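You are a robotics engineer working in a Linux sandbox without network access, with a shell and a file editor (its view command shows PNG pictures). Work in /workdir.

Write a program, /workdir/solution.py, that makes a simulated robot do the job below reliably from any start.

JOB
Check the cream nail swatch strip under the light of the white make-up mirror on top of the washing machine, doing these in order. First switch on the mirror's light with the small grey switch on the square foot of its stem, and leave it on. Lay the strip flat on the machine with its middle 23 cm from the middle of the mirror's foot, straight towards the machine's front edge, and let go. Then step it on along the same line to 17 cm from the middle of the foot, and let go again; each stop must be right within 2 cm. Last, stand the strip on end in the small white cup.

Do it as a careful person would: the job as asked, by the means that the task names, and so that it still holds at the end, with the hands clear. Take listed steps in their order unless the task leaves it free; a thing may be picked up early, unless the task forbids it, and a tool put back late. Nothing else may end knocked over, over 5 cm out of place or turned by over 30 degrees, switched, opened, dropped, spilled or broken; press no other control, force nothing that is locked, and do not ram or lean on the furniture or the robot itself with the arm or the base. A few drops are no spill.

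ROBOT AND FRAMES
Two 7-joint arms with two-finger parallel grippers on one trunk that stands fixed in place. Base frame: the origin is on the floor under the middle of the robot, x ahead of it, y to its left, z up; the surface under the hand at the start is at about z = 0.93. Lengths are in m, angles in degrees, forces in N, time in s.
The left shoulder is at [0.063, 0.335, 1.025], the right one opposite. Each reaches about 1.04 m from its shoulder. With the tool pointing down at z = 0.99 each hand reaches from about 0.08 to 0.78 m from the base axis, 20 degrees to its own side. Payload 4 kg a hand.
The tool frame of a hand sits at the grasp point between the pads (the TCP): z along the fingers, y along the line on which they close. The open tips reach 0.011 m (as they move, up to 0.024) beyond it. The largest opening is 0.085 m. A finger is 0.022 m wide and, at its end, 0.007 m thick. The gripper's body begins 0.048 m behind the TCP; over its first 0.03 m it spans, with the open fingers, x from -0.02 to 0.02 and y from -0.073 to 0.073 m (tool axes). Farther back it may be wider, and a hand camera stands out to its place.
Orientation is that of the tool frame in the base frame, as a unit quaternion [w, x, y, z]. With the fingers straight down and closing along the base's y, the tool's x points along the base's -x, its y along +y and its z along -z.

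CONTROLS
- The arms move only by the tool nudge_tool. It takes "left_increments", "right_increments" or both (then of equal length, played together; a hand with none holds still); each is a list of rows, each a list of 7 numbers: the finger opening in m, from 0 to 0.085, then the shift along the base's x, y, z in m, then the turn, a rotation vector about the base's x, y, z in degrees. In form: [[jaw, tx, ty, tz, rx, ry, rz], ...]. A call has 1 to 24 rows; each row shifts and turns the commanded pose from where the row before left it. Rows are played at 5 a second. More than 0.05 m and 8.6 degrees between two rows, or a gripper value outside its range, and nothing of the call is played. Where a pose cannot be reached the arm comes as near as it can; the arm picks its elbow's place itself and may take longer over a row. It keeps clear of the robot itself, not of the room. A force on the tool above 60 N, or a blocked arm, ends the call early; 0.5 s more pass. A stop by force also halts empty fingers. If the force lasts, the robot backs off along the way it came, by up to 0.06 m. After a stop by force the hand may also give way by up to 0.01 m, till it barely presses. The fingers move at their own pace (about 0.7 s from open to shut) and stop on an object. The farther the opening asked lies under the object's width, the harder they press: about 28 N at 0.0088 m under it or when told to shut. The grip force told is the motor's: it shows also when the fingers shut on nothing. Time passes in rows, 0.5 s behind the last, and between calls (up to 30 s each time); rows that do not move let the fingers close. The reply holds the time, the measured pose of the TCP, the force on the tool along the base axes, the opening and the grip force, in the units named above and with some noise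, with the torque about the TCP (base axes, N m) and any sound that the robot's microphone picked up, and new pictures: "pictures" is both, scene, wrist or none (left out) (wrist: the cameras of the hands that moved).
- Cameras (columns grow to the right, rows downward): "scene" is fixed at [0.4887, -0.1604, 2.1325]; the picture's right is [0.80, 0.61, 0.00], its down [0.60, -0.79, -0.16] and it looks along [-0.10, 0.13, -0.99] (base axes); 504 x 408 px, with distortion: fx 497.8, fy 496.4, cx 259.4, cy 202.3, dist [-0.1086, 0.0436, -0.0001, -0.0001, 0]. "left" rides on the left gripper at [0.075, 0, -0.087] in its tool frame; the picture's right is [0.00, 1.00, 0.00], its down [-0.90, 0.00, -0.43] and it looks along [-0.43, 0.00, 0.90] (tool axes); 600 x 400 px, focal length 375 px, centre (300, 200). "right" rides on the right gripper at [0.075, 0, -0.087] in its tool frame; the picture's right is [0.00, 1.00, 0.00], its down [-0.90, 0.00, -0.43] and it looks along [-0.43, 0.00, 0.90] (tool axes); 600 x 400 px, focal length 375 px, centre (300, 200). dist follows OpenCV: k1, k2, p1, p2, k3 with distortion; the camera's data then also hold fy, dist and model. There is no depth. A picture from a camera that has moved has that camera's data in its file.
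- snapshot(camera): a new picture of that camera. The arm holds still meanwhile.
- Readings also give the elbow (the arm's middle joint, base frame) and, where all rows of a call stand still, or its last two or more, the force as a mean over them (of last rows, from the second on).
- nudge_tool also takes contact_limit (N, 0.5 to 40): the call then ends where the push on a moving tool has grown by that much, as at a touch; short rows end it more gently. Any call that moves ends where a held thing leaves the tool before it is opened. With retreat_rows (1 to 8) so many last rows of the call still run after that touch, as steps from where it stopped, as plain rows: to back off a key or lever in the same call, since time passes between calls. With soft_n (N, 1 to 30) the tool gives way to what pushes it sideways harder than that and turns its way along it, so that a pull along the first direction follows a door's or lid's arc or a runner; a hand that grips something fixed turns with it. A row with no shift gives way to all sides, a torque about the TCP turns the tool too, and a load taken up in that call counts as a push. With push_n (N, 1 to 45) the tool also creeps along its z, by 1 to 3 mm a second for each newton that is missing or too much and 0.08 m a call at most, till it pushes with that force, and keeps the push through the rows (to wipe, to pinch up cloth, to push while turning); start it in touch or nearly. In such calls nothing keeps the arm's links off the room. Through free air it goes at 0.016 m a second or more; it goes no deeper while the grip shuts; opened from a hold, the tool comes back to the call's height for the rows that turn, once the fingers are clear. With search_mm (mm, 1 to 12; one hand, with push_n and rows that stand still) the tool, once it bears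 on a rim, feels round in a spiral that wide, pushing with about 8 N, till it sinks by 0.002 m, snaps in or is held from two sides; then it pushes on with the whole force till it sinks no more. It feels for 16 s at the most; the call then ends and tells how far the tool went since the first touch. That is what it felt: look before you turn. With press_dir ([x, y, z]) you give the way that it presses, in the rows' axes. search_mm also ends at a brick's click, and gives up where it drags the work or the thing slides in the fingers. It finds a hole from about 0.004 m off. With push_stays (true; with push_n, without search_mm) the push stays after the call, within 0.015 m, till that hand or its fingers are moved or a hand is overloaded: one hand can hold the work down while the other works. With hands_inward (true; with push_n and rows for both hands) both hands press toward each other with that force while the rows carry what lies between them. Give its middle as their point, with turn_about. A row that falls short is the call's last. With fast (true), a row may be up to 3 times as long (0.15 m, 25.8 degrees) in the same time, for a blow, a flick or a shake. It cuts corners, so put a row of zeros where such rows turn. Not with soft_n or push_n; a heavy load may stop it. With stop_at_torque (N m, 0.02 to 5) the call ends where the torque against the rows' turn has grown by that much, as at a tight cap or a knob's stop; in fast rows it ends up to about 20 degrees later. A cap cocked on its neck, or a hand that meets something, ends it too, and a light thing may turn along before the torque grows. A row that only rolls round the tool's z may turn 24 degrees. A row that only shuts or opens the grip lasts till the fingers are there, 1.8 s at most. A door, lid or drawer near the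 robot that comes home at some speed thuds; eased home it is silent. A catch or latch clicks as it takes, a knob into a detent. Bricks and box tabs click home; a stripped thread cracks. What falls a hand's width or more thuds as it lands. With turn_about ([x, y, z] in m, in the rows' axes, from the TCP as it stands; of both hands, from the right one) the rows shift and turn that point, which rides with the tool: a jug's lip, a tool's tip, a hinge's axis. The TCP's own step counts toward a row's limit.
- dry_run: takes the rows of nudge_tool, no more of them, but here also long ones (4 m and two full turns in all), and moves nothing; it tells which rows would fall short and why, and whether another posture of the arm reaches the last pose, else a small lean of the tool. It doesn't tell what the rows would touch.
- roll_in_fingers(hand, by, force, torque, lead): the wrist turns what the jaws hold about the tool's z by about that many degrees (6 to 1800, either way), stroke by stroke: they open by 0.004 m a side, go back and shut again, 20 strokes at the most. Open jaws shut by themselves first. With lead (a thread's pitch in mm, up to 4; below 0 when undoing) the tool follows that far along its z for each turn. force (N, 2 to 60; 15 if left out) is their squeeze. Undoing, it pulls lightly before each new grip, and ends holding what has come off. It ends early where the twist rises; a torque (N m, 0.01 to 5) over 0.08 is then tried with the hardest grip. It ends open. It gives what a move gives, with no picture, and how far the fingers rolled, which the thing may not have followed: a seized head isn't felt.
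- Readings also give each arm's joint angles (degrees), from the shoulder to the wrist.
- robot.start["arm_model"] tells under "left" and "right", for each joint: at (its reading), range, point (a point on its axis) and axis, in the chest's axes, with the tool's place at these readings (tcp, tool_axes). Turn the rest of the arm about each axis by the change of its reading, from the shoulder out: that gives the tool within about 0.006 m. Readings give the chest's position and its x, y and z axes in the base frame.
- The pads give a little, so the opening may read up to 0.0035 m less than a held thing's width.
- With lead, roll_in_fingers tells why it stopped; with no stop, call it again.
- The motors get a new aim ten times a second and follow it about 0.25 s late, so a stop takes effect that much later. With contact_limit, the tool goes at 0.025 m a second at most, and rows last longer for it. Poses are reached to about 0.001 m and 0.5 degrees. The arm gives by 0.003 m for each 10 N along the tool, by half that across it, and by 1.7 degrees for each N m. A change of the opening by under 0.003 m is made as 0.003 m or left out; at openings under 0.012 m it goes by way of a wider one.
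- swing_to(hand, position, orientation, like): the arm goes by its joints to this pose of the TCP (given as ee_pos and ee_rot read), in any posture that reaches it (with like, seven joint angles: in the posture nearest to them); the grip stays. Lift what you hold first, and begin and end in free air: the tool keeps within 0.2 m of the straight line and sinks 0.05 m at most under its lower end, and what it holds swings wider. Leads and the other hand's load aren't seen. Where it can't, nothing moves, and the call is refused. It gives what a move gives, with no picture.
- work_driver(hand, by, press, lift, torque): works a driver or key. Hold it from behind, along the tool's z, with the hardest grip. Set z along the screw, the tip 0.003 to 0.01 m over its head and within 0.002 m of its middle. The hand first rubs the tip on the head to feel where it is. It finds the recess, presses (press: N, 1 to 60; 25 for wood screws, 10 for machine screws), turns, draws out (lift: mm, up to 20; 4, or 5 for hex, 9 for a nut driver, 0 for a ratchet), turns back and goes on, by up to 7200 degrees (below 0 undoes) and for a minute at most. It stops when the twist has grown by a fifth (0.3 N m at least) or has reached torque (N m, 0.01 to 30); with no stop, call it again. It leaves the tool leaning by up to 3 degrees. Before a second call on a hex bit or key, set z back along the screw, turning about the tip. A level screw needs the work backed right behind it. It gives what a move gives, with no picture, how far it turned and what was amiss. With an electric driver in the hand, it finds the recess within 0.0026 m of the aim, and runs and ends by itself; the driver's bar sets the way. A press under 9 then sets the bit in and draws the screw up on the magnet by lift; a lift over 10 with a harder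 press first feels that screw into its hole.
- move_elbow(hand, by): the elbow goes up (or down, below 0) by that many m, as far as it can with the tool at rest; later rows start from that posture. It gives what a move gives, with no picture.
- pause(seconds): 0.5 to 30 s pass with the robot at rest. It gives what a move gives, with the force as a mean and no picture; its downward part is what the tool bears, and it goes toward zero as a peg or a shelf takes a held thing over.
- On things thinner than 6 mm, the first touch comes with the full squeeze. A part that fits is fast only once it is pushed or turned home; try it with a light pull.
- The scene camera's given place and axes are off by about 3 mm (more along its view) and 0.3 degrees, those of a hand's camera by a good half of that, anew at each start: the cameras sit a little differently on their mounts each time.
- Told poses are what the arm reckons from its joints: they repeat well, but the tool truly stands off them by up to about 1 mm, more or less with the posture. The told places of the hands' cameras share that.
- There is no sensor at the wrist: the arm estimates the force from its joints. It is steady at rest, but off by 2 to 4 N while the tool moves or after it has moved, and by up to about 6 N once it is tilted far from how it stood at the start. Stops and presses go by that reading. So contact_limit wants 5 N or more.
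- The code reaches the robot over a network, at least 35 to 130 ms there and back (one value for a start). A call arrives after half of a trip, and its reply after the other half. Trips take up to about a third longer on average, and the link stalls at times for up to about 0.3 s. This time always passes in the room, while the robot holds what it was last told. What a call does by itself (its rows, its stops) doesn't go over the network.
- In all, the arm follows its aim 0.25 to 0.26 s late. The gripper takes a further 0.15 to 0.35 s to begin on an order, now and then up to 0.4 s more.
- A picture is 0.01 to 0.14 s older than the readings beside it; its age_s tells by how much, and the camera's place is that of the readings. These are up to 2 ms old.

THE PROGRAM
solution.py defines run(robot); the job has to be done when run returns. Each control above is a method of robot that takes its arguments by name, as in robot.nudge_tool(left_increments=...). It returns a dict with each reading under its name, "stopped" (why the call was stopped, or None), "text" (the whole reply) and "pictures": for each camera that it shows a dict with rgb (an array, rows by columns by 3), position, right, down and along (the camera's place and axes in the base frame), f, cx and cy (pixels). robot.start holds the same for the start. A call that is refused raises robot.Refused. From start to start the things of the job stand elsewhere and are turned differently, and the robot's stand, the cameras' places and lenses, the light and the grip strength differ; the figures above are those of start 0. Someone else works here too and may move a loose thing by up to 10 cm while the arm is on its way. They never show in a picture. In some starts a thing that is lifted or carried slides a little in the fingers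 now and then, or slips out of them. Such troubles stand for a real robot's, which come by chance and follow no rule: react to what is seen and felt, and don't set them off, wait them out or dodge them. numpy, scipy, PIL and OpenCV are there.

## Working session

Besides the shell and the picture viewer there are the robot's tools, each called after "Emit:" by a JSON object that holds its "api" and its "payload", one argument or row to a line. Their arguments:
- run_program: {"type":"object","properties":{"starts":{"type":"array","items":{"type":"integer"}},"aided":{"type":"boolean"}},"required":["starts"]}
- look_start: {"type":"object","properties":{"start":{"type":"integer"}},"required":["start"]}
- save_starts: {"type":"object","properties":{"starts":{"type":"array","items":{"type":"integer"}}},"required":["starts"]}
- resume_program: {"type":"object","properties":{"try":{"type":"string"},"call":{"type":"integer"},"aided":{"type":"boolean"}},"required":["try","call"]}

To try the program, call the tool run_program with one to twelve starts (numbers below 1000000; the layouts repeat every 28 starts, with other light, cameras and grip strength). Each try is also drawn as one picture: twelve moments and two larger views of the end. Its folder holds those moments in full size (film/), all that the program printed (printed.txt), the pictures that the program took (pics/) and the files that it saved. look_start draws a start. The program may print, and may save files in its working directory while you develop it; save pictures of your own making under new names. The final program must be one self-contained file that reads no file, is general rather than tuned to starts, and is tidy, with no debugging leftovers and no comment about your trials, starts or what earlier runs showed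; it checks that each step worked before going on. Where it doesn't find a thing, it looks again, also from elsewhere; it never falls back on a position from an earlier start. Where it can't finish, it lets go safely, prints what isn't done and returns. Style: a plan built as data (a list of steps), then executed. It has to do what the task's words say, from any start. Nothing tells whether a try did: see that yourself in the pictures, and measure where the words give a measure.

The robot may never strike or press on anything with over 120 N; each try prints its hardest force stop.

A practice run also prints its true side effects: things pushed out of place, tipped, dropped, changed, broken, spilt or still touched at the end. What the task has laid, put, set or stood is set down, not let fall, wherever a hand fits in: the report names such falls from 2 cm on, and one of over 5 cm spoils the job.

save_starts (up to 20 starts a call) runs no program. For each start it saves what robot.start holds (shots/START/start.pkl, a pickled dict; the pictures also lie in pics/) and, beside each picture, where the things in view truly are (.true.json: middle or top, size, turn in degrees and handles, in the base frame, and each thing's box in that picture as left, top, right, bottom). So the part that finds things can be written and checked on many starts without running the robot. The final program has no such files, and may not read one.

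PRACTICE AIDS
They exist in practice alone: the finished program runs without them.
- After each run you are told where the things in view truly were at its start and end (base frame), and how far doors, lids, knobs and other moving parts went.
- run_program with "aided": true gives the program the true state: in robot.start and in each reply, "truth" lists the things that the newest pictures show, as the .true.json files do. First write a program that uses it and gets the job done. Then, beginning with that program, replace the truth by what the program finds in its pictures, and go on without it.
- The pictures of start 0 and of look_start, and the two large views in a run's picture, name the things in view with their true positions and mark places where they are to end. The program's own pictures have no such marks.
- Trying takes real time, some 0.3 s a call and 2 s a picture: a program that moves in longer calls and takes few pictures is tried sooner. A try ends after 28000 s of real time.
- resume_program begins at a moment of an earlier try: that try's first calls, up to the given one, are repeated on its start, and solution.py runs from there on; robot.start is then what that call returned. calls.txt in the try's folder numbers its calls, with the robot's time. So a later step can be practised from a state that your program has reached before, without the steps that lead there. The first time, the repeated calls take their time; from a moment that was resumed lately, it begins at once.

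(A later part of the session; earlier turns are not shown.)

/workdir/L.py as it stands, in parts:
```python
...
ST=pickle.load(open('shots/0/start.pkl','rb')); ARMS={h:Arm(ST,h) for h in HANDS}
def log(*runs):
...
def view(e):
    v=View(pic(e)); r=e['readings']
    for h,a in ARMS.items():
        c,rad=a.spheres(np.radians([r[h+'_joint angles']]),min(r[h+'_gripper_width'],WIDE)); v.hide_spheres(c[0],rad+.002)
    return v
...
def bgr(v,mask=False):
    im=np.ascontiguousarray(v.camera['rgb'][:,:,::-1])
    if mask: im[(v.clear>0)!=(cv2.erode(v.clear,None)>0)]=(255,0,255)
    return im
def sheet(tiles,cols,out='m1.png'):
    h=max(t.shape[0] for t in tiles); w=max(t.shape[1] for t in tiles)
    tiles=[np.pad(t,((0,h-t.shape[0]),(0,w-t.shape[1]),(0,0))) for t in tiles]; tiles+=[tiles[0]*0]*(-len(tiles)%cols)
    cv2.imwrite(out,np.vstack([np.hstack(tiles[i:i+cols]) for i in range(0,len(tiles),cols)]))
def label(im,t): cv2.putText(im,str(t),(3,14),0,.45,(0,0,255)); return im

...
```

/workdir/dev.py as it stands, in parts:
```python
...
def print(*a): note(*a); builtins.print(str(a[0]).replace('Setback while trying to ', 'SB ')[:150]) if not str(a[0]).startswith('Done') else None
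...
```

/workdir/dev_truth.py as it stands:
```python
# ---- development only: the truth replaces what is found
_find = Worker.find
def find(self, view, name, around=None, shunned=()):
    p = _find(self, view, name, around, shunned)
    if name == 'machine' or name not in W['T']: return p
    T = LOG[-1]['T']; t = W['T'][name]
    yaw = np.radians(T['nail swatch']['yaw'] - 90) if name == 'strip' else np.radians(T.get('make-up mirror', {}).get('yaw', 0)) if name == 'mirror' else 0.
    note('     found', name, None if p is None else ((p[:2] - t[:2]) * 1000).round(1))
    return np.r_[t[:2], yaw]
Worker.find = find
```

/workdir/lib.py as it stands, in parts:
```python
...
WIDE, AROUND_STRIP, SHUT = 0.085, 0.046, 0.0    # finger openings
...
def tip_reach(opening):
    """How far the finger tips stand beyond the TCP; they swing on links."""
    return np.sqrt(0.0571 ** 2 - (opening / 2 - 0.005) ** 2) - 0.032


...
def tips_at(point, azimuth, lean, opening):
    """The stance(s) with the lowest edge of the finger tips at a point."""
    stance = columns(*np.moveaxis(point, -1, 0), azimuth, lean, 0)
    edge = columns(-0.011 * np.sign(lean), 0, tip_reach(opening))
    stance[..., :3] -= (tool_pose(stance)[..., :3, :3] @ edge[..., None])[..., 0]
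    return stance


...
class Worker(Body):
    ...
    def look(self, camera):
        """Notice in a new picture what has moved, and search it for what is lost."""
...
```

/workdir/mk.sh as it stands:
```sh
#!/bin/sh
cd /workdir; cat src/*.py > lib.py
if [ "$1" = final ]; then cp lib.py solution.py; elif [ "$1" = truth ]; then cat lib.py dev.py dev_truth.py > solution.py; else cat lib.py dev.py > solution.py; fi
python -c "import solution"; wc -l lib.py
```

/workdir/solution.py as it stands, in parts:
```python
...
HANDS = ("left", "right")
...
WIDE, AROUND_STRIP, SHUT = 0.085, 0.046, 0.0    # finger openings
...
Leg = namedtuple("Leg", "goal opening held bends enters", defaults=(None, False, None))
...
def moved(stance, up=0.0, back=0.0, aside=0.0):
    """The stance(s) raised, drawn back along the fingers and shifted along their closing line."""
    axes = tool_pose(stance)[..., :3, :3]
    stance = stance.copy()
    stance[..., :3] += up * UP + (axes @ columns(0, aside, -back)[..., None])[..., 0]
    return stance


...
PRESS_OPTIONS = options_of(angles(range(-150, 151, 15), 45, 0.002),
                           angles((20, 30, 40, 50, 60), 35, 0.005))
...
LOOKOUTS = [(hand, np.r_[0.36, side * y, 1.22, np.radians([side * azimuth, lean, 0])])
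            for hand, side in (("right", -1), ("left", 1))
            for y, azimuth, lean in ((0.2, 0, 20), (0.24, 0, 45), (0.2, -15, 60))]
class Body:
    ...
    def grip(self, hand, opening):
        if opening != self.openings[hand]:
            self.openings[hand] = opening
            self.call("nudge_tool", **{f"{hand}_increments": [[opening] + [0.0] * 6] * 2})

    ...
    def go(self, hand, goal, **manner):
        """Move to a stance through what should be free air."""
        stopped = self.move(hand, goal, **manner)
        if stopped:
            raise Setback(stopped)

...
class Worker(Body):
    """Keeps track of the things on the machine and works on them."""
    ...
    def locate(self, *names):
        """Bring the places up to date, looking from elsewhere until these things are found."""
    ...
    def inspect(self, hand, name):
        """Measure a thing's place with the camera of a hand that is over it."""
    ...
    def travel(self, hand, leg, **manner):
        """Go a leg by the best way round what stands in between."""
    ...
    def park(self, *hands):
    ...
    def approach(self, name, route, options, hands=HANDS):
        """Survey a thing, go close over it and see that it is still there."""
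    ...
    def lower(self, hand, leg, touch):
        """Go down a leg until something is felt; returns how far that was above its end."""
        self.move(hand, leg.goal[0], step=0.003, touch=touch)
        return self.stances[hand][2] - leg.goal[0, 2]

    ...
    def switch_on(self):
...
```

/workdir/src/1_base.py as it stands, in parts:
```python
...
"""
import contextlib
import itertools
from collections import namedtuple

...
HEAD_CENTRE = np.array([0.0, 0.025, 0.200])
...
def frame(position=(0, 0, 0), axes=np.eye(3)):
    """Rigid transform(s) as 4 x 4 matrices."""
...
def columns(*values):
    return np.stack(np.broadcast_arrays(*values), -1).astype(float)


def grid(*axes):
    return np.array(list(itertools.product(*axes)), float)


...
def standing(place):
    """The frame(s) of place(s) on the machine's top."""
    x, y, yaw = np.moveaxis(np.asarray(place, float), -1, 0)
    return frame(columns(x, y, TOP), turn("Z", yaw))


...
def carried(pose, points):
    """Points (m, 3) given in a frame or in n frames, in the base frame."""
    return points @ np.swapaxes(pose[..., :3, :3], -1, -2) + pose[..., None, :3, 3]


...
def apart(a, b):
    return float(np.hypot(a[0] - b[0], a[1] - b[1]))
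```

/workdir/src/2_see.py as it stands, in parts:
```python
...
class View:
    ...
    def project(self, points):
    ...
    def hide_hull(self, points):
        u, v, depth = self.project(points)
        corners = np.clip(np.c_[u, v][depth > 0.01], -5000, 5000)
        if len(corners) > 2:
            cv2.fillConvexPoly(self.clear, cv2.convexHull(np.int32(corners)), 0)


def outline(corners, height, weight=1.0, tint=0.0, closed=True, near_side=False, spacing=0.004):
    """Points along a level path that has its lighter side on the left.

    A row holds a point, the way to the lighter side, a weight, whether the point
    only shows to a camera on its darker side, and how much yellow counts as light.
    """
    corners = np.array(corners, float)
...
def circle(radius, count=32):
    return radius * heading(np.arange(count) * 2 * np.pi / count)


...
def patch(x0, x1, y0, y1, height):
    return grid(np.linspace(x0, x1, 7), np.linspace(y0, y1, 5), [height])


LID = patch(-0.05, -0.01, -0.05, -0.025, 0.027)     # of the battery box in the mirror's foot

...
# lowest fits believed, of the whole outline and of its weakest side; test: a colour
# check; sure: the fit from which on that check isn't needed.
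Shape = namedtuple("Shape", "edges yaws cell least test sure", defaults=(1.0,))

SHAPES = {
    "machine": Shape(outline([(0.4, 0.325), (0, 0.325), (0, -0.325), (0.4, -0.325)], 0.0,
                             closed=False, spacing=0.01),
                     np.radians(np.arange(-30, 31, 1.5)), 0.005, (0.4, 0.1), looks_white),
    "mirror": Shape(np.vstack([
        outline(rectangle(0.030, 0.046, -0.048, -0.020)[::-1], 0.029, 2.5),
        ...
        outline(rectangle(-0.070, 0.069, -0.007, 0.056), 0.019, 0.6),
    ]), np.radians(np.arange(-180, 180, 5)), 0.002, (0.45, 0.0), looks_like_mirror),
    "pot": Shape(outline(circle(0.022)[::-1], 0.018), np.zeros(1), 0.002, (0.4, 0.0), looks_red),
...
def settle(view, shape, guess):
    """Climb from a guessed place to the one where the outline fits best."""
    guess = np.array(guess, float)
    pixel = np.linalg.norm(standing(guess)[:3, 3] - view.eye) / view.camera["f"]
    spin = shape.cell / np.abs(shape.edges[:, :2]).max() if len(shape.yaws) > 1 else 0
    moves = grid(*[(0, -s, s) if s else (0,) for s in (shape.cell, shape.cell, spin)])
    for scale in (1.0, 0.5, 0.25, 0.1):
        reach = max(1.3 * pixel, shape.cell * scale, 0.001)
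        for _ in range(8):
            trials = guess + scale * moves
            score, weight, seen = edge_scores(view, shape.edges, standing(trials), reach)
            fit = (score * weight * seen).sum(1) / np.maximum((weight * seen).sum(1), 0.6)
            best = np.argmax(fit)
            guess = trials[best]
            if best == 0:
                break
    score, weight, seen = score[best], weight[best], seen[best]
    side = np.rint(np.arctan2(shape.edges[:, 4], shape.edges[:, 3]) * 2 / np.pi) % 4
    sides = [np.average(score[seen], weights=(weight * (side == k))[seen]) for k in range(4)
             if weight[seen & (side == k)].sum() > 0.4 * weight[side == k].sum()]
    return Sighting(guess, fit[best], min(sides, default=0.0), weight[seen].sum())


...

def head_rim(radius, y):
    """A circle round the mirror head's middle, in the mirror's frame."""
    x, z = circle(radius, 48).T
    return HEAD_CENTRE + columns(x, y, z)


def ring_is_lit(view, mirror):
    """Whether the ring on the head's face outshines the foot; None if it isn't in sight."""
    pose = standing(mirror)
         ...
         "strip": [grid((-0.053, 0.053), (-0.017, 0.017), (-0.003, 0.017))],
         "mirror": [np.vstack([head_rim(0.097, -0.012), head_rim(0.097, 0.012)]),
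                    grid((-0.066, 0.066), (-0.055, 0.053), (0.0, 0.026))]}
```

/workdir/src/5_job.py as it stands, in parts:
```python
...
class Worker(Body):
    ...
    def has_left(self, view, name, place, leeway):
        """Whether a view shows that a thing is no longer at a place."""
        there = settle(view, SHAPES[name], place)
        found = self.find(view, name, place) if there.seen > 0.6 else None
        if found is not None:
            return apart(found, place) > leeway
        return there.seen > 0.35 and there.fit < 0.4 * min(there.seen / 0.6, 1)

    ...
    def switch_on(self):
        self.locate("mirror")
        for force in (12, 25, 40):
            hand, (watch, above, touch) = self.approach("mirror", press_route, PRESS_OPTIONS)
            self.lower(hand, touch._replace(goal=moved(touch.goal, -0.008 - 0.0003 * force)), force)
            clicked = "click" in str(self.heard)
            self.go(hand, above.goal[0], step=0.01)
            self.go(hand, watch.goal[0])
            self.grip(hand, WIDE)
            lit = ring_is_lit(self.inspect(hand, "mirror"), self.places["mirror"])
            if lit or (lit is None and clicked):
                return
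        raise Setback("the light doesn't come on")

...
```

```bash
cd /workdir && export OMP_NUM_THREADS=1 && grep -E "^  (7|9|10|17|19|20) t" runs/009_start35/dev.txt runs/009_start39/dev.txt | cut -c1-200 ; for s in 30 31 34 36 37 38; do grep -E "^  9 t" runs/009_start$s/dev.txt | cut -c1-130; done; sed -n '/^  40 snap/,/^  52 snap/p' runs/009_start35/dev.txt | cut -c1-200 | grep -v has_left; grep -E "look" runs/009_start35/dev.txt | head -2 | cut -c1-200; python e9.py mirror 9 35 3 24 40 43
```

```text
runs/009_start35/dev.txt:  7 t29.8 nudge r [0.8992, 0.0004, 0.991] q[12, 60, 1, 47, -61, 33, 74] w0.0 F[-1.1, 0.3, -0.2]  
runs/009_start35/dev.txt:  9 t31.9 nudge r [0.8992, 0.0007, 0.9847] q[12, 60, -2, 48, -62, 31, 77] w0.0 F[-3.2, 0.8, 9.6]  
runs/009_start35/dev.txt:  10 t32.9 nudge r [0.8993, 0.0006, 0.9913] q[12, 60, 0, 47, -60, 33, 73] w0.0 F[0.1, 1.0, -2.1]  
runs/009_start35/dev.txt:  17 t46.1 nudge r [0.8999, 0.0014, 0.9911] q[12, 60, 1, 47, -61, 33, 74] w0.0 F[-0.8, 0.4, 0.4]  
runs/009_start35/dev.txt:  19 t48.5 nudge r [0.8998, 0.004, 0.9809] q[11, 61, -2, 48, -63, 31, 78] w0.0 F[0.7, 4.6, 11.1] click 
runs/009_start35/dev.txt:  20 t49.9 nudge r [0.9, 0.0011, 0.991] q[12, 60, 0, 47, -60, 33, 74] w0.0 F[-0.3, 1.8, -1.4]  
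runs/009_start39/dev.txt:  7 t29.1 nudge r [0.767, 0.0129, 0.9941] q[16, 48, 7, 64, -60, 46, 82] w0.0 F[-0.5, 0.3, 2.4]  
runs/009_start39/dev.txt:  9 t31.3 nudge r [0.7677, 0.0116, 0.9879] q[16, 48, 6, 64, -60, 46, 83] w0.0 F[-1.2, 0.0, 4.0]  stopped in row 7 (right hand): the force on the tool changed by as much as was
runs/009_start39/dev.txt:  10 t32.0 nudge r [0.7678, 0.0135, 0.9941] q[16, 48, 7, 63, -59, 46, 81] w0.0 F[-0.5, 2.1, 0.4]  
runs/009_start39/dev.txt:  17 t44.5 nudge r [0.7684, 0.0147, 0.9945] q[16, 48, 6, 63, -59, 46, 80] w0.0 F[0.0, -0.5, 3.3]  
runs/009_start39/dev.txt:  19 t46.7 nudge r [0.7679, 0.0165, 0.9832] q[15, 49, 4, 65, -61, 44, 84] w0.0 F[-2.2, 2.4, 14.3] click 
runs/009_start39/dev.txt:  20 t47.9 nudge r [0.7687, 0.0134, 0.9935] q[16, 48, 6, 63, -58, 46, 80] w0.0 F[0.4, 0.7, 1.0]  
  9 t31.1 nudge r [0.708, 0.0167, 0.9818] q[18, 41, 6, 80, -69, 40, 94] w0.0 F[-0.8, -0.1, 7.6] click 
  9 t31.3 nudge r [0.9295, -0.0971, 0.981] q[6, 64, 10, 41, -72, 44, 80] w0.0 F[-1.0, -0.1, 5.5] click 
  9 t29.5 nudge r [0.6738, -0.1039, 0.9827] q[16, 36, 23, 92, -79, 56, 111] w0.0 F[-2.3, 1.5, 7.6] click 
  9 t31.4 nudge r [0.9077, -0.0426, 0.9806] q[10, 60, 4, 48, -69, 36, 82] w0.0 F[0.7, -0.8, 7.6] click 
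  9 t30.5 nudge r [0.775, -0.155, 0.9836] q[6, 48, 19, 67, -72, 63, 99] w0.0 F[0.4, 0.0, 11.7] click 
  9 t32.2 nudge r [0.8851, -0.1119, 0.9839] q[3, 69, 13, 20, -59, 70, 70] w0.0 F[0.8, 2.2, 0.0] click stopped in row 7 (right hand
  40 snap scene {'mirror': [0.871, 0.035], 'strip': [0.643, 0.031, 0.937], 'cup': [0.489, 0.308, 0.968], 'pot': [0.671, -0.26, 0.939]} (90.0, 0)
  -> look 1.1s ('machine [0.347 0.036] -0.1 | mirror [0.873 0.035] -1.1 e[1.8 0. ] | pot [ 0.667 -0.246] 0.0 e[-4.2 14. ] | cup [0.485 0.315] 0.0 e[-4.2  7. ] | strip [0.642 0.03 ] -0.4 e[-0.7 -1.2]',
  41 t91.2 nudge r [0.3317, -0.4203, 1.1522] q[54, -28, 44, 101, 20, 85, 0] w0.085 F[1.5, 1.8, -0.9]  
  42 t94.5 swing r [0.3315, -0.4192, 1.1522] q[14, -17, 27, 101, 3, 80, 24] w0.085 F[0.6, 1.6, 0.0]  
  43 snap scene {'mirror': [0.871, 0.035], 'strip': [0.643, 0.031, 0.937], 'cup': [0.489, 0.308, 0.968], 'pot': [0.671, -0.26, 0.939]} (90.0, 0)
  -> look 1.1s ('machine [0.347 0.036] -0.1 | mirror [0.873 0.035] -1.1 e[1.8 0. ] | pot [ 0.667 -0.246] 0.0 e[-4.2 14. ] | cup [0.485 0.315] 0.0 e[-4.2  7. ] | strip [0.642 0.03 ] -0.4 e[-0.7 -1.2]',
  44 t97.9 nudge r [0.3593, -0.1996, 1.2199] q[17, -10, -13, 86, 8, 86, -29] w0.085 F[1.0, 0.0, -0.1]  
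  45 snap right {'mirror': [0.871, 0.035], 'strip': [0.643, 0.031, 0.937], 'cup': [0.489, 0.308, 0.968], 'pot': [0.671, -0.26, 0.939]} (90.0, 0)
  -> look 0.9s ('machine [0.347 0.036] -0.1 | mirror [0.873 0.035] -1.1 e[1.8 0. ] | pot [ 0.667 -0.246] 0.0 e[-4.2 14. ] | cup [0.485 0.315] 0.0 e[-4.2  7. ] | strip [0.642 0.03 ] -0.4 e[-0.7 -1.2]',
  46 t100.4 nudge r [0.3599, -0.2396, 1.22] q[16, -28, -12, 109, 17, 59, -32] w0.085 F[0.4, 1.5, -2.7]  
  47 snap right {'mirror': [0.871, 0.035], 'strip': [0.643, 0.031, 0.937], 'cup': [0.489, 0.308, 0.968], 'pot': [0.671, -0.26, 0.939]} (90.0, 0)
  -> look 0.9s ('machine [0.347 0.036] -0.1 | mirror [0.873 0.035] -1.1 e[1.8 0. ] | pot [ 0.667 -0.246] 0.0 e[-4.2 14. ] | cup [0.485 0.315] 0.0 e[-4.2  7. ] | strip [0.642 0.03 ] -0.4 e[-0.7 -1.2]',
  48 t102.8 nudge r [0.359, -0.1998, 1.2205] q[23, -36, -9, 124, 18, 36, -27] w0.085 F[2.1, 0.7, -2.5]  
  49 snap right {'mirror': [0.871, 0.035], 'strip': [0.643, 0.031, 0.937], 'cup': [0.489, 0.308, 0.968], 'pot': [0.671, -0.26, 0.939]} (90.0, 0)
  -> look 0.9s ('machine [0.347 0.036] -0.1 | mirror [0.865 0.034] -1.2 e[-5.9 -0.7] | pot [ 0.667 -0.246] 0.0 e[-4.2 14. ] | cup [0.485 0.315] 0.0 e[-4.2  7. ] | strip [0.642 0.03 ] -0.4 e[-0.7 -1.2]
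  -> choose 2.6s ('right', array([[0.7854, 1.0472]]))
  50 t110.1 nudge r [0.6111, -0.1203, 1.2577] q[56, 1, 45, 95, -36, 30, 41] w0.085 F[-0.5, 0.8, -0.2]  
  51 t113.6 nudge r [0.8443, -0.0466, 1.0619] q[24, 49, 34, 64, -89, 50, 84] w0.085 F[0.3, 1.2, 0.3]  
  52 snap right {'mirror': [0.871, 0.035], 'strip': [0.643, 0.031, 0.937], 'cup': [0.489, 0.308, 0.968], 'pot': [0.671, -0.26, 0.939]} (90.0, 0)
  -> look 1.9s ('machine [0.347 0.036] -0.1 | mirror [0.866 0.044] -1.2 e[-5.7  7.3] | pot [ 0.667 -0.246] 0.0 e[-4.2 14. ] | cup [0.485 0.315] 0.0 e[-4.2  7. ] | strip [ 0.477 -0.233] -1.4 e[-1.8 10.
  -> look 0.5s ('machine [0.347 0.036] -0.1 | mirror [0.873 0.035] -1.1 e[1.8 0. ] | pot [ 0.667 -0.246] 0.0 e[-4.2 14. ] | cup [0.485 0.315] 0.0 e[-4.2  7. ] | strip [ 0.477 -0.233] -1.4 e[-1.8 10.1]
9/35:3 true Sighting(place=array([ 0.866,  0.044, -0.021]), fit=np.float64(0.48314236082041306), weakest=np.float64(0.2475712234930555), seen=np.float64(1.0)) TrueTraceback (most recent call last):
  File "/workdir/e9.py", line 21, in <module>
    for p in likely_places(v,sh,square(e['places'][name],.13))[:4]:
                                       ~~~~~~~~~~~^^^^^^
KeyError: 'mirror'
```

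```bash
cd /workdir && export OMP_NUM_THREADS=1 && sed -i "s/square(e\['places'\]\[name\],.13)/square(e['places'].get(name,e['truth'].get(name)),.13)/" e9.py && python e9.py mirror 9 35 3 24 40 43 45 47 49 | grep -v "cand.*False" && python - <<'E'
from L import *
t=[]
for e in log(9):
    if e['start']=='35' and e['n'] in (3,40,43,45,47,49):
        v=view(e); u,w,_=v.project(np.r_[e['truth']['mirror'],.95][None]); im=bgr(v)
        r=45 if e['camera']=='scene' else 90
        im=np.pad(im,((100,100),(100,100),(0,0))); u,w=int(u[0])+100,int(w[0])+100
        c=im[max(w-r,0):w+r,max(u-r,0):u+r]
        if c.size: t.append(label(cv2.resize(c,(360,360),interpolation=cv2.INTER_CUBIC),e['id']))
sheet(t,3,'m2.png')
E
```

```text
9/35:3 true Sighting(place=array([ 0.866,  0.044, -0.021]), fit=np.float64(0.48314236082041306), weakest=np.float64(0.2475712234930555), seen=np.float64(1.0)) True
   cand [ 0.866  0.044 -0.019] 0.48 0.24 1.00 True
9/35:24 true Sighting(place=array([ 0.867,  0.044, -0.001]), fit=np.float64(0.4493212866025068), weakest=np.float64(0.25586955482368257), seen=np.float64(1.0)) False
9/35:40 true Sighting(place=array([0.865, 0.044, 0.007]), fit=np.float64(0.3555927924120242), weakest=np.float64(0.07244953954799863), seen=np.float64(1.0)) False
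9/35:43 true Sighting(place=array([ 0.867,  0.044, -0.004]), fit=np.float64(0.45027931565264445), weakest=np.float64(0.21598827666144246), seen=np.float64(1.0)) False
9/35:45 true Sighting(place=array([0.871, 0.035, 0.   ]), fit=np.float64(0.0), weakest=0.0, seen=np.float64(0.0)) False
9/35:47 true Sighting(place=array([0.871, 0.035, 0.   ]), fit=np.float64(0.0), weakest=0.0, seen=np.float64(0.0)) False
9/35:49 true Sighting(place=array([ 0.865,  0.034, -0.021]), fit=np.float64(0.4731618662011673), weakest=np.float64(0.2378585502210485), seen=np.float64(1.0)) True
   cand [ 0.865  0.034 -0.019] 0.47 0.24 1.00 True
```

View /workdir/m2.png

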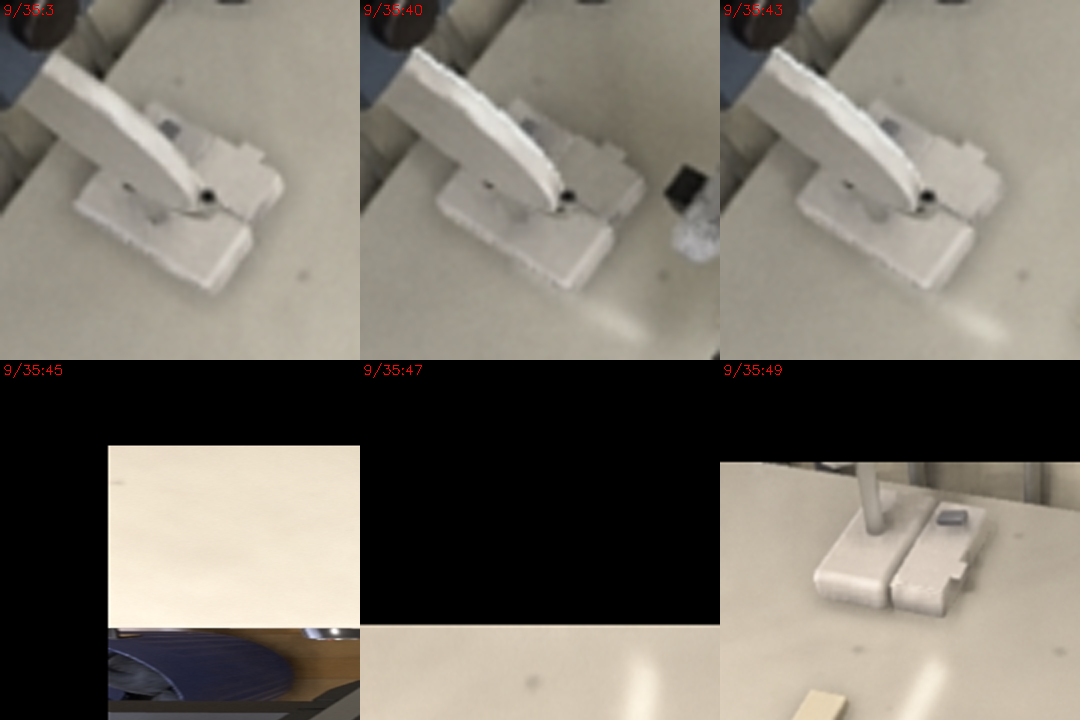

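```bash
cd /workdir && ls runs/009_start35; sed -n 7,11p runs/009_start35/calls.txt | cut -c1-420; sed -n 17,21p runs/009_start35/calls.txt | cut -c1-420; python - <<'E'
from lib import *
for lean in (50,60):
    t=tips_at(np.array([0.908,0.012,0.962]),np.radians(45),np.radians(lean),SHUT); print(t, tip_reach(0))
E
```

```text
calls.txt
dev.txt
film
film.png
log.pkl
pics
printed.txt
solution.py
7 29.8 s nudge_tool
8 29.9 s snapshot
9 31.9 s nudge_tool
10 32.9 s nudge_tool
11 34.1 s nudge_tool
17 46.1 s nudge_tool
18 46.2 s snapshot
19 48.5 s nudge_tool
20 49.9 s nudge_tool
21 51.2 s nudge_tool
[0.89952247 0.00352247 0.98641947 0.78539816 0.87266463 0.        ] 0.024880664553079898
[8.96652854e-01 6.52854142e-04 9.83966612e-01 7.85398163e-01
 1.04719755e+00 0.00000000e+00] 0.024880664553079898
```

```bash
cd /workdir && export OMP_NUM_THREADS=1 && python - <<'E'
def sub(f,a,b):
    s=open(f).read(); assert s.count(a)==1,(f,a,s.count(a)); open(f,'w').write(s.replace(a,b))
sub('src/1_base.py','import contextlib\n','import contextlib\nimport copy\n')
sub('src/2_see.py','''            cv2.fillConvexPoly(self.clear, cv2.convexHull(np.int32(corners)), 0)
''','''            cv2.fillConvexPoly(self.clear, cv2.convexHull(np.int32(corners)), 0)

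    def without(self, points):
        """A copy in which the hull of these points is hidden."""
        view = copy.copy(self)
        view.clear = self.clear.copy()
        view.hide_hull(points)
        return view
''')
sub('src/2_see.py','''def head_rim(radius, y):
    """A circle round the mirror head's middle, in the mirror's frame."""
    x, z = circle(radius, 48).T
    return HEAD_CENTRE + columns(x, y, z)


''','')
sub('src/2_see.py','''LID = patch(''','''def head_rim(radius, y):
    """A circle round the mirror head's middle, in the mirror's frame."""
    x, z = circle(radius, 48).T
    return HEAD_CENTRE + columns(x, y, z)


HEAD = np.vstack([head_rim(0.097, -0.012), head_rim(0.097, 0.012)])
LID = patch(''')
sub('src/2_see.py','''[np.vstack([head_rim(0.097, -0.012), head_rim(0.097, 0.012)]),
                    grid(''','''[HEAD, grid(''')
sub('src/2_see.py','''check; sure: the fit from which on that check isn't needed.
Shape = namedtuple("Shape", "edges yaws cell least test sure", defaults=(1.0,))''','''check; sure: the fit from which on that check isn't needed; screen: corners of a part
# of the thing that may hide its outline.
Shape = namedtuple("Shape", "edges yaws cell least test sure screen", defaults=(1.0, None))''')
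sub('src/2_see.py','(0.45, 0.0), looks_like_mirror),','(0.45, 0.0), looks_like_mirror, 1.0, HEAD),')
sub('src/2_see.py','''    guess = np.array(guess, float)
''','''    guess = np.array(guess, float)
    if shape.screen is not None:
        view = view.without(carried(standing(guess), shape.screen))
''')
sub('src/5_job.py','there.fit < 0.4 * min','there.fit < 0.3 * min')
sub('src/5_job.py','-0.008 - 0.0003 * force','-0.006 - 0.0013 * force')
E
./mk.sh; time python e4.py mirror 7 8 9 && python e5.py mirror
```

```text
1101 lib.py
512
scene 141 missed []
 true pct fit/w [[0.54, 0.63, 0.68, 0.74], [0.48, 0.55, 0.59, 0.7]] test fails ['9/35:24', '9/35:40', '9/35:43', '9/35:53', '9/35:71', '9/35:81', '9/35:95']
 lowest true: 9/35:40 0.54/0.48 s0.6 0; 9/35:53 0.63/0.60 s0.6 0; 9/39:50 0.68/0.50 s0.8 1; 9/35:24 0.62/0.63 s0.6 0; 7/18:48 0.66/0.55 s0.9 1; 9/35:71 0.63/0.64 s0.6 0; 7/18:29 0.67/0.57 s1.0 1; 9/35:95 0.63/0.66 s0.6 0; S28s 0.67/0.57 s1.0 1; 9/36:14 0.68/0.56 s0.7 1
 top false: 7/16:3 0.59/0.54 s0.5 0; S16s 0.58/0.52 s0.5 0; S1s 0.55/0.56 s0.5 0; 7/16:72 0.57/0.50 s0.6 0; 7/16:13 0.56/0.44 s0.5 0; 7/16:29 0.54/0.46 s0.6 0; 8/0:14 0.54/0.38 s0.6 0; 9/30:45 0.54/0.36 s0.6 1; 8/21:14 0.51/0.38 s0.6 1; S8s 0.47/0.40 s0.5 0
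 top false passing test: 9/30:45 0.54/0.36 s0.6 1; 8/21:14 0.51/0.38 s0.6 1; 7/16:13 0.47/0.43 s0.6 1; S16s 0.47/0.35 s0.7 1; 7/16:58 0.44/0.40 s0.6 1; 7/16:48 0.45/0.37 s0.6 1; 7/16:3 0.46/0.34 s0.7 1; 8/21:88 0.47/0.28 s0.9 1
 err mean/sd [-2.36  1.52] [3.77 4.89]
hand 84 missed [('8/5:74', np.float64(0.98)), ('9/36:62', np.float64(1.0)), ('9/36:69', np.float64(1.0)), ('9/37:64', np.float64(1.0)), ('9/37:69', np.float64(1.0)), ('9/39:82', np.float64(1.0))]
 true pct fit/w [[0.12, 0.13, 0.22, 0.62], [-0.1, 0.03, 0.07, 0.45]] test fails ['S5l', 'S14l', 'S17r', 'S17l', 'S28r', 'S33l', 'S34l', '7/16:61', '7/2:48', '7/22:74', '8/0:73', '8/13:19', '8/21:61', '9/36:48', '9/38:64']
 lowest true: 7/22:69 0.13/0.06 s0.9 1; 7/16:61 0.13/0.06 s0.6 0; 7/22:74 0.12/0.08 s1.0 0; 9/38:64 0.15/0.07 s1.0 0; 7/22:67 0.17/0.11 s0.9 1; 9/39:84 0.18/0.10 s1.0 1; 9/38:69 0.18/0.14 s1.0 1; 9/37:62 0.23/0.05 s1.0 1; 9/38:62 0.19/0.14 s1.0 1; 9/39:89 0.22/0.12 s1.0 1
 top false: S27r 0.51/0.41 s0.5 0; S17r 0.51/0.37 s0.5 0; S8r 0.48/0.38 s0.5 0; S30r 0.49/0.23 s0.6 1; S19r 0.53/0.14 s0.6 0; S28r 0.46/0.27 s0.5 0; 7/22:21 0.46/0.26 s0.6 0; 9/35:23 0.39/0.39 s0.5 0; S0r 0.52/0.12 s0.6 0; S29l 0.40/0.36 s0.6 1
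 top false passing test: S30r 0.49/0.23 s0.6 1; S29l 0.40/0.36 s0.6 1; 9/37:5 0.37/0.40 s0.5 1; 7/13:5 0.36/0.42 s0.5 1; 9/37:5 0.37/0.39 s0.6 1; 7/16:12 0.37/0.40 s0.5 1; 7/16:12 0.36/0.40 s0.5 1; 7/13:12 0.36/0.40 s0.5 1
 err mean/sd [-0.24 -0.21] [4.4  3.08]
real	4m3.839s
user	7m36.563s
sys	0m18.003s
```

```bash
cd /workdir && export OMP_NUM_THREADS=1 && sed -i 's/looks_like_mirror, 1.0, HEAD/looks_like_mirror, 0.61, HEAD/' src/2_see.py && ./mk.sh && cat > dev_look.py <<'E'

def _run(robot):
    w = Worker(robot); w.park(*HANDS); w.locate("mirror")
    for hand, stance in LOOKOUTS:
        w.travel(hand, Leg(stance[None], WIDE, bends=True)); w.view(hand)
    w.switch_on()
    force = 40
    hand, (watch, above, touch) = w.approach("mirror", press_route, PRESS_OPTIONS)
    w.lower(hand, touch._replace(goal=moved(touch.goal, -0.006 - 0.0013 * force)), force)
    w.go(hand, above.goal[0], step=0.01); w.go(hand, watch.goal[0]); w.grip(hand, WIDE); w.inspect(hand, "mirror")
E
cat dev_look.py >> solution.py
```

```text
1101 lib.py
```

Emit:
{"api": "run_program", "payload": {
  "starts": [35,32,33,27],
  "aided": true
}}

```text
start 35: the program ran to its end; ended at 77 s after 40 calls; force stops 0; side effects: none; picture: runs/010_start35/film.png
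truly, at the start (base frame, m): mirror light switch middle [0.909, 0.003, 0.958], turned to -0.0 degrees (shut 0.0, open 24.0); nail swatch middle [0.479, -0.243, 0.937], turned 90.0 degrees; washer top top [0.675, 0.025, 0.93], turned -90.0 degrees; rinsing cup middle [0.489, 0.308, 0.968], turned -94.0 degrees; washer power button middle [0.344, -0.155, 0.84], slid to -0.0 (shut 0.0, open 0.002); washer soap drawer middle [0.427, 0.241, 0.85], slid to 0.0 (shut 0.0, open 0.2); washer program dial middle [0.336, 0.03, 0.856], turned to -0.0 degrees (shut 0.0, open 315.0); washer start button middle [0.344, -0.26, 0.84], slid to -0.0 (shut 0.0, open 0.002); gel polish pot middle [0.671, -0.26, 0.939], turned 0.0 degrees
truly, at the end (base frame, m): mirror light switch middle [0.911, 0.006, 0.958], turned to 24.0 degrees (shut 0.0, open 24.0); nail swatch middle [0.479, -0.243, 0.937], turned 90.0 degrees; washer top top [0.675, 0.025, 0.93], turned -90.0 degrees; rinsing cup middle [0.489, 0.308, 0.968], turned -94.0 degrees; make-up mirror lid middle [0.844, 0.0, 0.956], turned to -0.0 degrees (shut 0.0, open 92.0); make-up mirror head middle [0.874, 0.062, 1.13], turned to 0.0 degrees (shut 0.0, open 60.0); make-up mirror middle [0.874, 0.036, 1.03], turned 1.0 degrees; washer cord middle [0.964, -0.199, 0.982]; gel polish pot middle [0.671, -0.26, 0.939], turned 0.0 degrees; washer soap drawer middle [0.427, 0.241, 0.85], slid to 0.0 (shut 0.0, open 0.2)
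truly, parts that move: mirror light switch turns from 0 (shut) to 24 (open) degrees: -0 at the start, -0 to 24 on the way, 24 at the end; washer power button slides from 0 (shut) to 2 (open) mm: -0 at the start, -0 to -0 on the way, -0 at the end; washer soap drawer slides from 0 (shut) to 200 (open) mm: 0 at the start, 0 to 0 on the way, 0 at the end; washer program dial turns from 0 (shut) to 315 (open) degrees: -0 at the start, -0 to -0 on the way, -0 at the end; washer start button slides from 0 (shut) to 2 (open) mm: -0 at the start, -0 to -0 on the way, -0 at the end; dryer water tank slides from 0 (shut) to 200 (open) mm: 0 at the start, 0 to 0 on the way, 0 at the end; dryer program dial turns from 0 (shut) to 315 (open) degrees: -0 at the start, -0 to -0 on the way, -0 at the end; make-up mirror lid turns from 0 (shut) to 92 (open) degrees: -0 at the start, -0 to -0 on the way, -0 at the end

start 32: the program ran to its end; ended at 75 s after 40 calls; force stops 0; side effects: none; picture: runs/010_start32/film.png
truly, at the start (base frame, m): mirror light switch middle [0.904, -0.075, 0.958], turned to -0.0 degrees (shut 0.0, open 24.0); nail swatch middle [0.779, -0.194, 0.937], turned 90.0 degrees; washer top top [0.675, -0.025, 0.93], turned -90.0 degrees; rinsing cup middle [0.834, 0.167, 0.968], turned -16.0 degrees; washer power button middle [0.344, -0.205, 0.84], slid to -0.0 (shut 0.0, open 0.002); washer program dial middle [0.336, -0.02, 0.856], turned to -0.0 degrees (shut 0.0, open 315.0); washer soap drawer middle [0.427, 0.191, 0.85], slid to 0.0 (shut 0.0, open 0.2); washer start button middle [0.344, -0.31, 0.84], slid to -0.0 (shut 0.0, open 0.002)
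truly, at the end (base frame, m): mirror light switch middle [0.907, -0.072, 0.958], turned to 23.8 degrees (shut 0.0, open 24.0); nail swatch middle [0.779, -0.194, 0.937], turned 90.0 degrees; washer top top [0.675, -0.025, 0.93], turned -90.0 degrees; rinsing cup middle [0.834, 0.167, 0.968], turned -16.0 degrees; make-up mirror lid middle [0.84, -0.077, 0.956], turned to -0.0 degrees (shut 0.0, open 92.0); make-up mirror head middle [0.87, -0.015, 1.13], turned to 0.0 degrees (shut 0.0, open 60.0); make-up mirror middle [0.87, -0.041, 1.03], turned 1.0 degrees; washer cord middle [0.964, -0.249, 0.982]; gel polish pot middle [0.811, -0.31, 0.939], turned 0.0 degrees; washer soap drawer middle [0.427, 0.191, 0.85], slid to 0.0 (shut 0.0, open 0.2); water heater dial middle [0.485, 0.748, 0.96], turned to 90.0 degrees (shut 0.0, open 180.0)
truly, parts that move: mirror light switch turns from 0 (shut) to 24 (open) degrees: -0 at the start, -0 to 24 on the way, 23.8 at the end; washer power button slides from 0 (shut) to 2 (open) mm: -0 at the start, -0 to -0 on the way, -0 at the end; washer program dial turns from 0 (shut) to 315 (open) degrees: -0 at the start, -0 to -0 on the way, -0 at the end; washer soap drawer slides from 0 (shut) to 200 (open) mm: 0 at the start, 0 to 0 on the way, 0 at the end; washer start button slides from 0 (shut) to 2 (open) mm: -0 at the start, -0 to -0 on the way, -0 at the end; water heater dial turns from 0 (shut) to 180 (open) degrees: 90 at the start, 90 to 90 on the way, 90 at the end; dryer water tank slides from 0 (shut) to 200 (open) mm: 0 at the start, 0 to 0 on the way, 0 at the end; make-up mirror lid turns from 0 (shut) to 92 (open) degrees: -0 at the start, -0 to -0 on the way, -0 at the end

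start 33: the program ran to its end; ended at 75 s after 40 calls; force stops 0; side effects: none; picture: runs/010_start33/film.png
truly, at the start (base frame, m): mirror light switch middle [0.708, 0.168, 0.958], turned to -0.0 degrees (shut 0.0, open 24.0); nail swatch middle [0.356, -0.311, 0.937], turned 90.0 degrees; washer top top [0.625, -0.025, 0.93], turned -90.0 degrees; rinsing cup middle [0.406, -0.065, 0.968], turned 93.0 degrees; washer soap drawer middle [0.377, 0.191, 0.85], slid to 0.0 (shut 0.0, open 0.2); make-up mirror head middle [0.671, 0.227, 1.13], turned to 0.0 degrees (shut 0.0, open 60.0); washer program dial middle [0.286, -0.02, 0.856], turned to -0.0 degrees (shut 0.0, open 315.0); gel polish pot middle [0.531, -0.31, 0.939], turned 0.0 degrees; washer power button middle [0.294, -0.205, 0.84], slid to -0.0 (shut 0.0, open 0.002); make-up mirror lid middle [0.641, 0.165, 0.956], turned to -0.0 degrees (shut 0.0, open 92.0); washer start button middle [0.294, -0.31, 0.84], slid to -0.0 (shut 0.0, open 0.002); make-up mirror middle [0.671, 0.201, 1.03], turned 0.0 degrees
truly, at the end (base frame, m): mirror light switch middle [0.711, 0.172, 0.958], turned to 24.0 degrees (shut 0.0, open 24.0); nail swatch middle [0.356, -0.311, 0.937], turned 90.0 degrees; washer top top [0.625, -0.025, 0.93], turned -90.0 degrees; rinsing cup middle [0.406, -0.065, 0.968], turned 93.0 degrees; make-up mirror head middle [0.673, 0.228, 1.13], turned to 0.0 degrees (shut 0.0, open 60.0); make-up mirror lid middle [0.644, 0.166, 0.956], turned to -0.0 degrees (shut 0.0, open 92.0); make-up mirror middle [0.673, 0.202, 1.03], turned 1.0 degrees; washer soap drawer middle [0.377, 0.191, 0.85], slid to 0.0 (shut 0.0, open 0.2); washer cord middle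 [0.914, -0.249, 0.982]
truly, parts that move: mirror light switch turns from 0 (shut) to 24 (open) degrees: -0 at the start, -0 to 24 on the way, 24 at the end; washer soap drawer slides from 0 (shut) to 200 (open) mm: 0 at the start, 0 to 0 on the way, 0 at the end; make-up mirror head turns from 0 (shut) to 60 (open) degrees: 0 at the start, 0 to 0 on the way, 0 at the end; washer program dial turns from 0 (shut) to 315 (open) degrees: -0 at the start, -0 to -0 on the way, -0 at the end; washer power button slides from 0 (shut) to 2 (open) mm: -0 at the start, -0 to -0 on the way, -0 at the end; make-up mirror lid turns from 0 (shut) to 92 (open) degrees: -0 at the start, -0 to -0 on the way, -0 at the end; washer start button slides from 0 (shut) to 2 (open) mm: -0 at the start, -0 to -0 on the way, -0 at the end; dryer water tank slides from 0 (shut) to 200 (open) mm: 0 at the start, 0 to 0 on the way, 0 at the end

start 27: the program ran to its end; ended at 97 s after 50 calls; force stops 0; side effects: none; picture: runs/010_start27/film.png
truly, at the start (base frame, m): mirror light switch middle [0.901, -0.055, 0.958], turned to -0.0 degrees (shut 0.0, open 24.0); nail swatch middle [0.523, -0.091, 0.937], turned 90.0 degrees; washer top top [0.625, -0.025, 0.93], turned -90.0 degrees; rinsing cup middle [0.481, 0.124, 0.968], turned -60.0 degrees; washer soap drawer middle [0.377, 0.191, 0.85], slid to 0.0 (shut 0.0, open 0.2); washer program dial middle [0.286, -0.02, 0.856], turned to -0.0 degrees (shut 0.0, open 315.0); washer power button middle [0.294, -0.205, 0.84], slid to -0.0 (shut 0.0, open 0.002); washer start button middle [0.294, -0.31, 0.84], slid to -0.0 (shut 0.0, open 0.002); gel polish pot middle [0.64, -0.31, 0.939], turned 0.0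 degrees
truly, at the end (base frame, m): mirror light switch middle [0.905, -0.052, 0.958], turned to 24.0 degrees (shut 0.0, open 24.0); nail swatch middle [0.523, -0.091, 0.937], turned 90.0 degrees; washer top top [0.625, -0.025, 0.93], turned -90.0 degrees; rinsing cup middle [0.481, 0.124, 0.968], turned -60.0 degrees; make-up mirror lid middle [0.838, -0.057, 0.956], turned to -0.0 degrees (shut 0.0, open 92.0); washer cold stop valve middle [0.934, -0.09, 1.13], turned to 0.0 degrees (shut 0.0, open 90.0); make-up mirror head middle [0.867, 0.005, 1.13], turned to 0.0 degrees (shut 0.0, open 60.0); make-up mirror middle [0.868, -0.021, 1.03], turned 1.0 degrees; washer hot stop valve middle [0.934, 0.03, 1.13], turned to 0.0 degrees (shut 0.0, open 90.0); washer cord middle [0.914, -0.249, 0.982]; gel polish pot middle [0.64, -0.31, 0.939], turned 0.0 degrees; washer soap drawer middle [0.377, 0.191, 0.85], slid to 0.0 (shut 0.0, open 0.2); water heater dial middle [0.435, 0.748, 0.96], turned to 90.0 degrees (shut 0.0, open 180.0)
truly, parts that move: mirror light switch turns from 0 (shut) to 24 (open) degrees: -0 at the start, -0 to 24 on the way, 24 at the end; washer soap drawer slides from 0 (shut) to 200 (open) mm: 0 at the start, 0 to 0 on the way, 0 at the end; washer program dial turns from 0 (shut) to 315 (open) degrees: -0 at the start, -0 to -0 on the way, -0 at the end; washer power button slides from 0 (shut) to 2 (open) mm: -0 at the start, -0 to -0 on the way, -0 at the end; washer start button slides from 0 (shut) to 2 (open) mm: -0 at the start, -0 to -0 on the way, -0 at the end; water heater dial turns from 0 (shut) to 180 (open) degrees: 90 at the start, 90 to 90 on the way, 90 at the end; dryer water tank slides from 0 (shut) to 200 (open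) mm: 0 at the start, 0 to 0 on the way, 0 at the end; make-up mirror lid turns from 0 (shut) to 92 (open) degrees: -0 at the start, -0 to -0 on the way, -0 at the end
```

```bash
cd /workdir && export OMP_NUM_THREADS=1 && python brief.py 10; for s in 35 32 33 27; do grep -B1 -E "> lower" runs/010_start$s/dev.txt | grep nudge | cut -c1-130; done; cat > e10.py <<'E'
from L import *
import sys
# what the lookouts find when everything but the machine is lost
class R: start=ST
for e in log(*sys.argv[1:]):
    if e['camera']=='scene' or e['stack'][-2]!='_run': continue
    w=Worker(R); w.places={'machine':e['places']['machine']}; w.lost=set(SHAPES)-{'machine'}
    w.view=lambda c: view(e); w.look(e['camera'])
    print(e['id'],e['camera'][0],' '.join(f"{n}:"+(f"{apart(w.places[n],e['truth'][n])*1000:.0f}" if n in w.places and n in e['truth'] else 'FALSE?' if n in w.places else f"-({settle(view(e),SHAPES[n],np.r_[e['truth'][n][:2],0]).seen:.1f})") for n in ('mirror','pot','cup','strip') if n in w.places or n in e['truth']))
E
python e10.py 10
```

```text
== runs/010_start27
18:Cright,0.7854,1.0472 22:mirror -0.3 e[1.5 0.5] lit False 26:low 0.0229 30:mirror -0.2 e[1.3 1.3] lit False 30:Cright,0.7854,1.0472 32:mirror -0.2 e[1.4 1.2] lit False 36:low 0.0348 40:mirror 0.7 e[-1.1 1. ] lit True 40:Cright,0.7854,1.0472 42:mirror 0.5 e[-0.8 1.3] lit True 46:low 0.0543 50:mirror 0.7 e[0.8 0.7] lit True
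== runs/010_start32
18:Cright,0.7854,1.0472 22:mirror -0.2 e[ 1.1 -3. ] lit False 26:low 0.0206 30:mirror -0.2 e[ 0.9 -2.7] lit True 30:Cright,0.7854,1.0472 32:mirror -0.2 e[ 1. -2.8] lit True 36:low 0.0547 40:mirror 0.6 e[ 0.3 -2.8] lit True
== runs/010_start33
18:Cright,1.0472,0.8727 22:mirror 0.5 e[1. 1.] lit False 26:low 0.0189 30:mirror 0.7 e[0.8 1.3] lit True 30:Cright,1.0472,0.8727 32:mirror 0.7 e[1.1 1.5] lit True 36:low 0.0547 40:mirror 1.2 e[-0.1 0.6] lit True
== runs/010_start35
18:Cright,0.7854,1.0472 22:mirror -0.4 e[ 3.1 -0.9] lit False 26:low 0.0181 30:mirror -0.2 e[ 0.9 -0.8] lit True 30:Cright,0.7854,1.0472 32:mirror -0.6 e[ 3.1 -1. ] lit True 36:low 0.0547 40:mirror 0.2 e[ 3. -1.3] lit True
  26 t52.5 nudge r [0.9004, 0.0059, 0.9805] q[11, 61, -3, 48, -62, 30, 78] w0.0 F[0.4, 0.8, 1.8] click stopped in row 9 (right han
  36 t72.3 nudge r [0.904, 0.0028, 0.9807] q[9, 61, -9, 50, -64, 27, 86] w0.0 F[-2.3, 2.2, 2.2]  stopped in row 23 (right hand): t
  26 t50.8 nudge r [0.8946, -0.0787, 0.983] q[8, 57, 6, 54, -74, 39, 88] w0.0 F[-1.8, -0.7, 2.5] click stopped in row 9 (right han
  36 t69.8 nudge r [0.8954, -0.0766, 0.9807] q[5, 58, 0, 57, -78, 35, 97] w0.0 F[-4.8, -0.8, 2.9]  stopped in row 23 (right hand):
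  26 t51.6 nudge r [0.7038, 0.1706, 0.9837] q[25, 49, -9, 65, -40, 28, 62] w0.0 F[-1.4, -1.4, -0.3] click stopped in row 10 (right
  36 t70.5 nudge r [0.7056, 0.1716, 0.9831] q[22, 49, -14, 68, -41, 22, 66] w0.0 F[-2.1, -3.2, -0.2]  stopped in row 21 (right han
  26 t52.5 nudge r [0.8926, -0.0561, 0.9853] q[9, 57, 4, 54, -73, 36, 87] w0.0 F[-2.7, 2.1, 1.6] click stopped in row 8 (right han
  36 t71.7 nudge r [0.8901, -0.0506, 0.9803] q[8, 58, 1, 56, -74, 34, 91] w0.0 F[-3.1, 2.3, 2.0] click stopped in row 16 (right ha
  46 t91.4 nudge r [0.8938, -0.0528, 0.9803] q[6, 58, -3, 57, -76, 32, 96] w0.0 F[-3.9, 3.6, 2.3]  stopped in row 23 (right hand):
```

```bash
cd /workdir && export OMP_NUM_THREADS=1 && python - <<'E'
from L import *
for e in log(10):
    if e['start']=='27' and e['n']>18: print(e['n'],e['stack'][-3:],{k:v for k,v in e['T']['mirror light switch'].items() if k in('angle','value','at','state','turned','q','now')} or e['T']['mirror light switch'])
    if e['start']=='27' and e['n'] in(5,7): print(e['stack'])
E
sed -n '/^  24 t/,/^  30 snap/p' runs/010_start27/dev.txt | cut -c1-260; sed -i "s/e\['stack'\]\[-2\]!='_run'/'_run' not in e['stack'][-3:]/" e10.py; python e10.py 10
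```

```text
['_run_module_as_main', '_run_code', '<module>', 'run', '_run', 'view', 'view']
['_run_module_as_main', '_run_code', '<module>', 'run', '_run', 'view', 'view']
22 ['inspect', 'view', 'view'] {'now': -0.0}
25 ['approach', 'view', 'view'] {'now': -0.0}
30 ['inspect', 'view', 'view'] {'now': 0.1}
32 ['inspect', 'view', 'view'] {'now': 0.1}
35 ['approach', 'view', 'view'] {'now': 0.1}
40 ['inspect', 'view', 'view'] {'now': 24.0}
42 ['inspect', 'view', 'view'] {'now': 24.0}
45 ['approach', 'view', 'view'] {'now': 24.0}
50 ['inspect', 'view', 'view'] {'now': 24.0}
  24 t50.2 nudge r [0.8917, -0.0549, 0.9926] q[10, 57, 6, 54, -72, 37, 85] w0.0 F[-2.0, 3.7, -0.5]  
  25 snap right {'mirror': [0.864, -0.021], 'strip': [0.523, -0.091, 0.937], 'cup': [0.481, 0.124, 0.968], 'pot': [0.64, -0.31, 0.939]} (90.0, 0)
  -> has_left 0.0s ('mirror', False)
  26 t52.5 nudge r [0.8926, -0.0561, 0.9853] q[9, 57, 4, 54, -73, 36, 87] w0.0 F[-2.7, 2.1, 1.6] click stopped in row 8 (right hand): the force on the tool changed by as much as was asked; the commanded pose now l
  -> lower 0.0s 0.0229
  27 t53.2 nudge r [0.8902, -0.0544, 0.9912] q[10, 57, 6, 53, -70, 38, 82] w0.0 F[-2.0, 3.3, -0.8]  
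  28 t55.1 nudge r [0.8438, -0.1, 1.0599] q[6, 46, 5, 64, -69, 41, 84] w0.0 F[-2.7, 3.9, -1.2]  
  29 t57.9 nudge r [0.8436, -0.1, 1.0615] q[6, 45, 5, 64, -69, 41, 84] w0.085 F[-2.0, 2.0, 0.7]  
  30 snap right {'mirror': [0.864, -0.021], 'strip': [0.523, -0.091, 0.937], 'cup': [0.481, 0.124, 0.968], 'pot': [0.64, -0.31, 0.939]} (90.0, 0)
10/27:5 r mirror:-(0.0) pot:-(0.0) cup:-(0.0) strip:2
10/27:7 r mirror:-(0.0) pot:1 cup:-(0.0) strip:2
10/27:9 r mirror:4 pot:3 cup:1 strip:1
10/27:13 l mirror:-(0.0) pot:-(0.0) cup:1 strip:2
10/27:15 l mirror:-(0.0) pot:-(0.0) cup:1 strip:3
10/27:17 l mirror:-(1.0) pot:-(0.8) cup:1 strip:2
10/32:5 r mirror:-(0.0) cup:-(0.0) strip:-(0.0)
10/32:7 r mirror:-(0.0) cup:-(0.0) strip:3
10/32:9 r mirror:1 cup:4 strip:3
10/32:13 l mirror:-(0.0) cup:-(0.0) strip:462
10/32:15 l mirror:-(0.0) cup:-(0.0) strip:-(0.0)
10/32:17 l mirror:-(1.0) pot:FALSE? cup:3 strip:3
10/33:5 r mirror:-(0.0) pot:2 cup:3 strip:2
10/33:7 r mirror:-(0.1) pot:2 cup:2 strip:2
10/33:9 r mirror:-(1.0) pot:614 cup:-(0.5) strip:-(0.2)
10/33:13 l mirror:-(0.0) pot:-(0.0) cup:383 strip:-(0.0)
10/33:15 l mirror:5 pot:-(0.0) cup:-(0.0) strip:-(0.0)
10/33:17 l mirror:2 pot:-(0.0) cup:2 strip:-(0.0)
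10/35:5 r mirror:-(0.0) pot:-(0.0) cup:-(0.0) strip:2
10/35:7 r mirror:-(0.0) pot:3 cup:-(0.0) strip:2
10/35:9 r mirror:-(1.0) pot:3 cup:145 strip:2
10/35:13 l mirror:-(0.0) pot:-(0.0) cup:4 strip:-(0.0)
10/35:15 l mirror:-(0.0) pot:-(0.0) cup:3 strip:-(0.0)
10/35:17 l mirror:10 pot:6 cup:-(0.3) strip:-(0.2)
```

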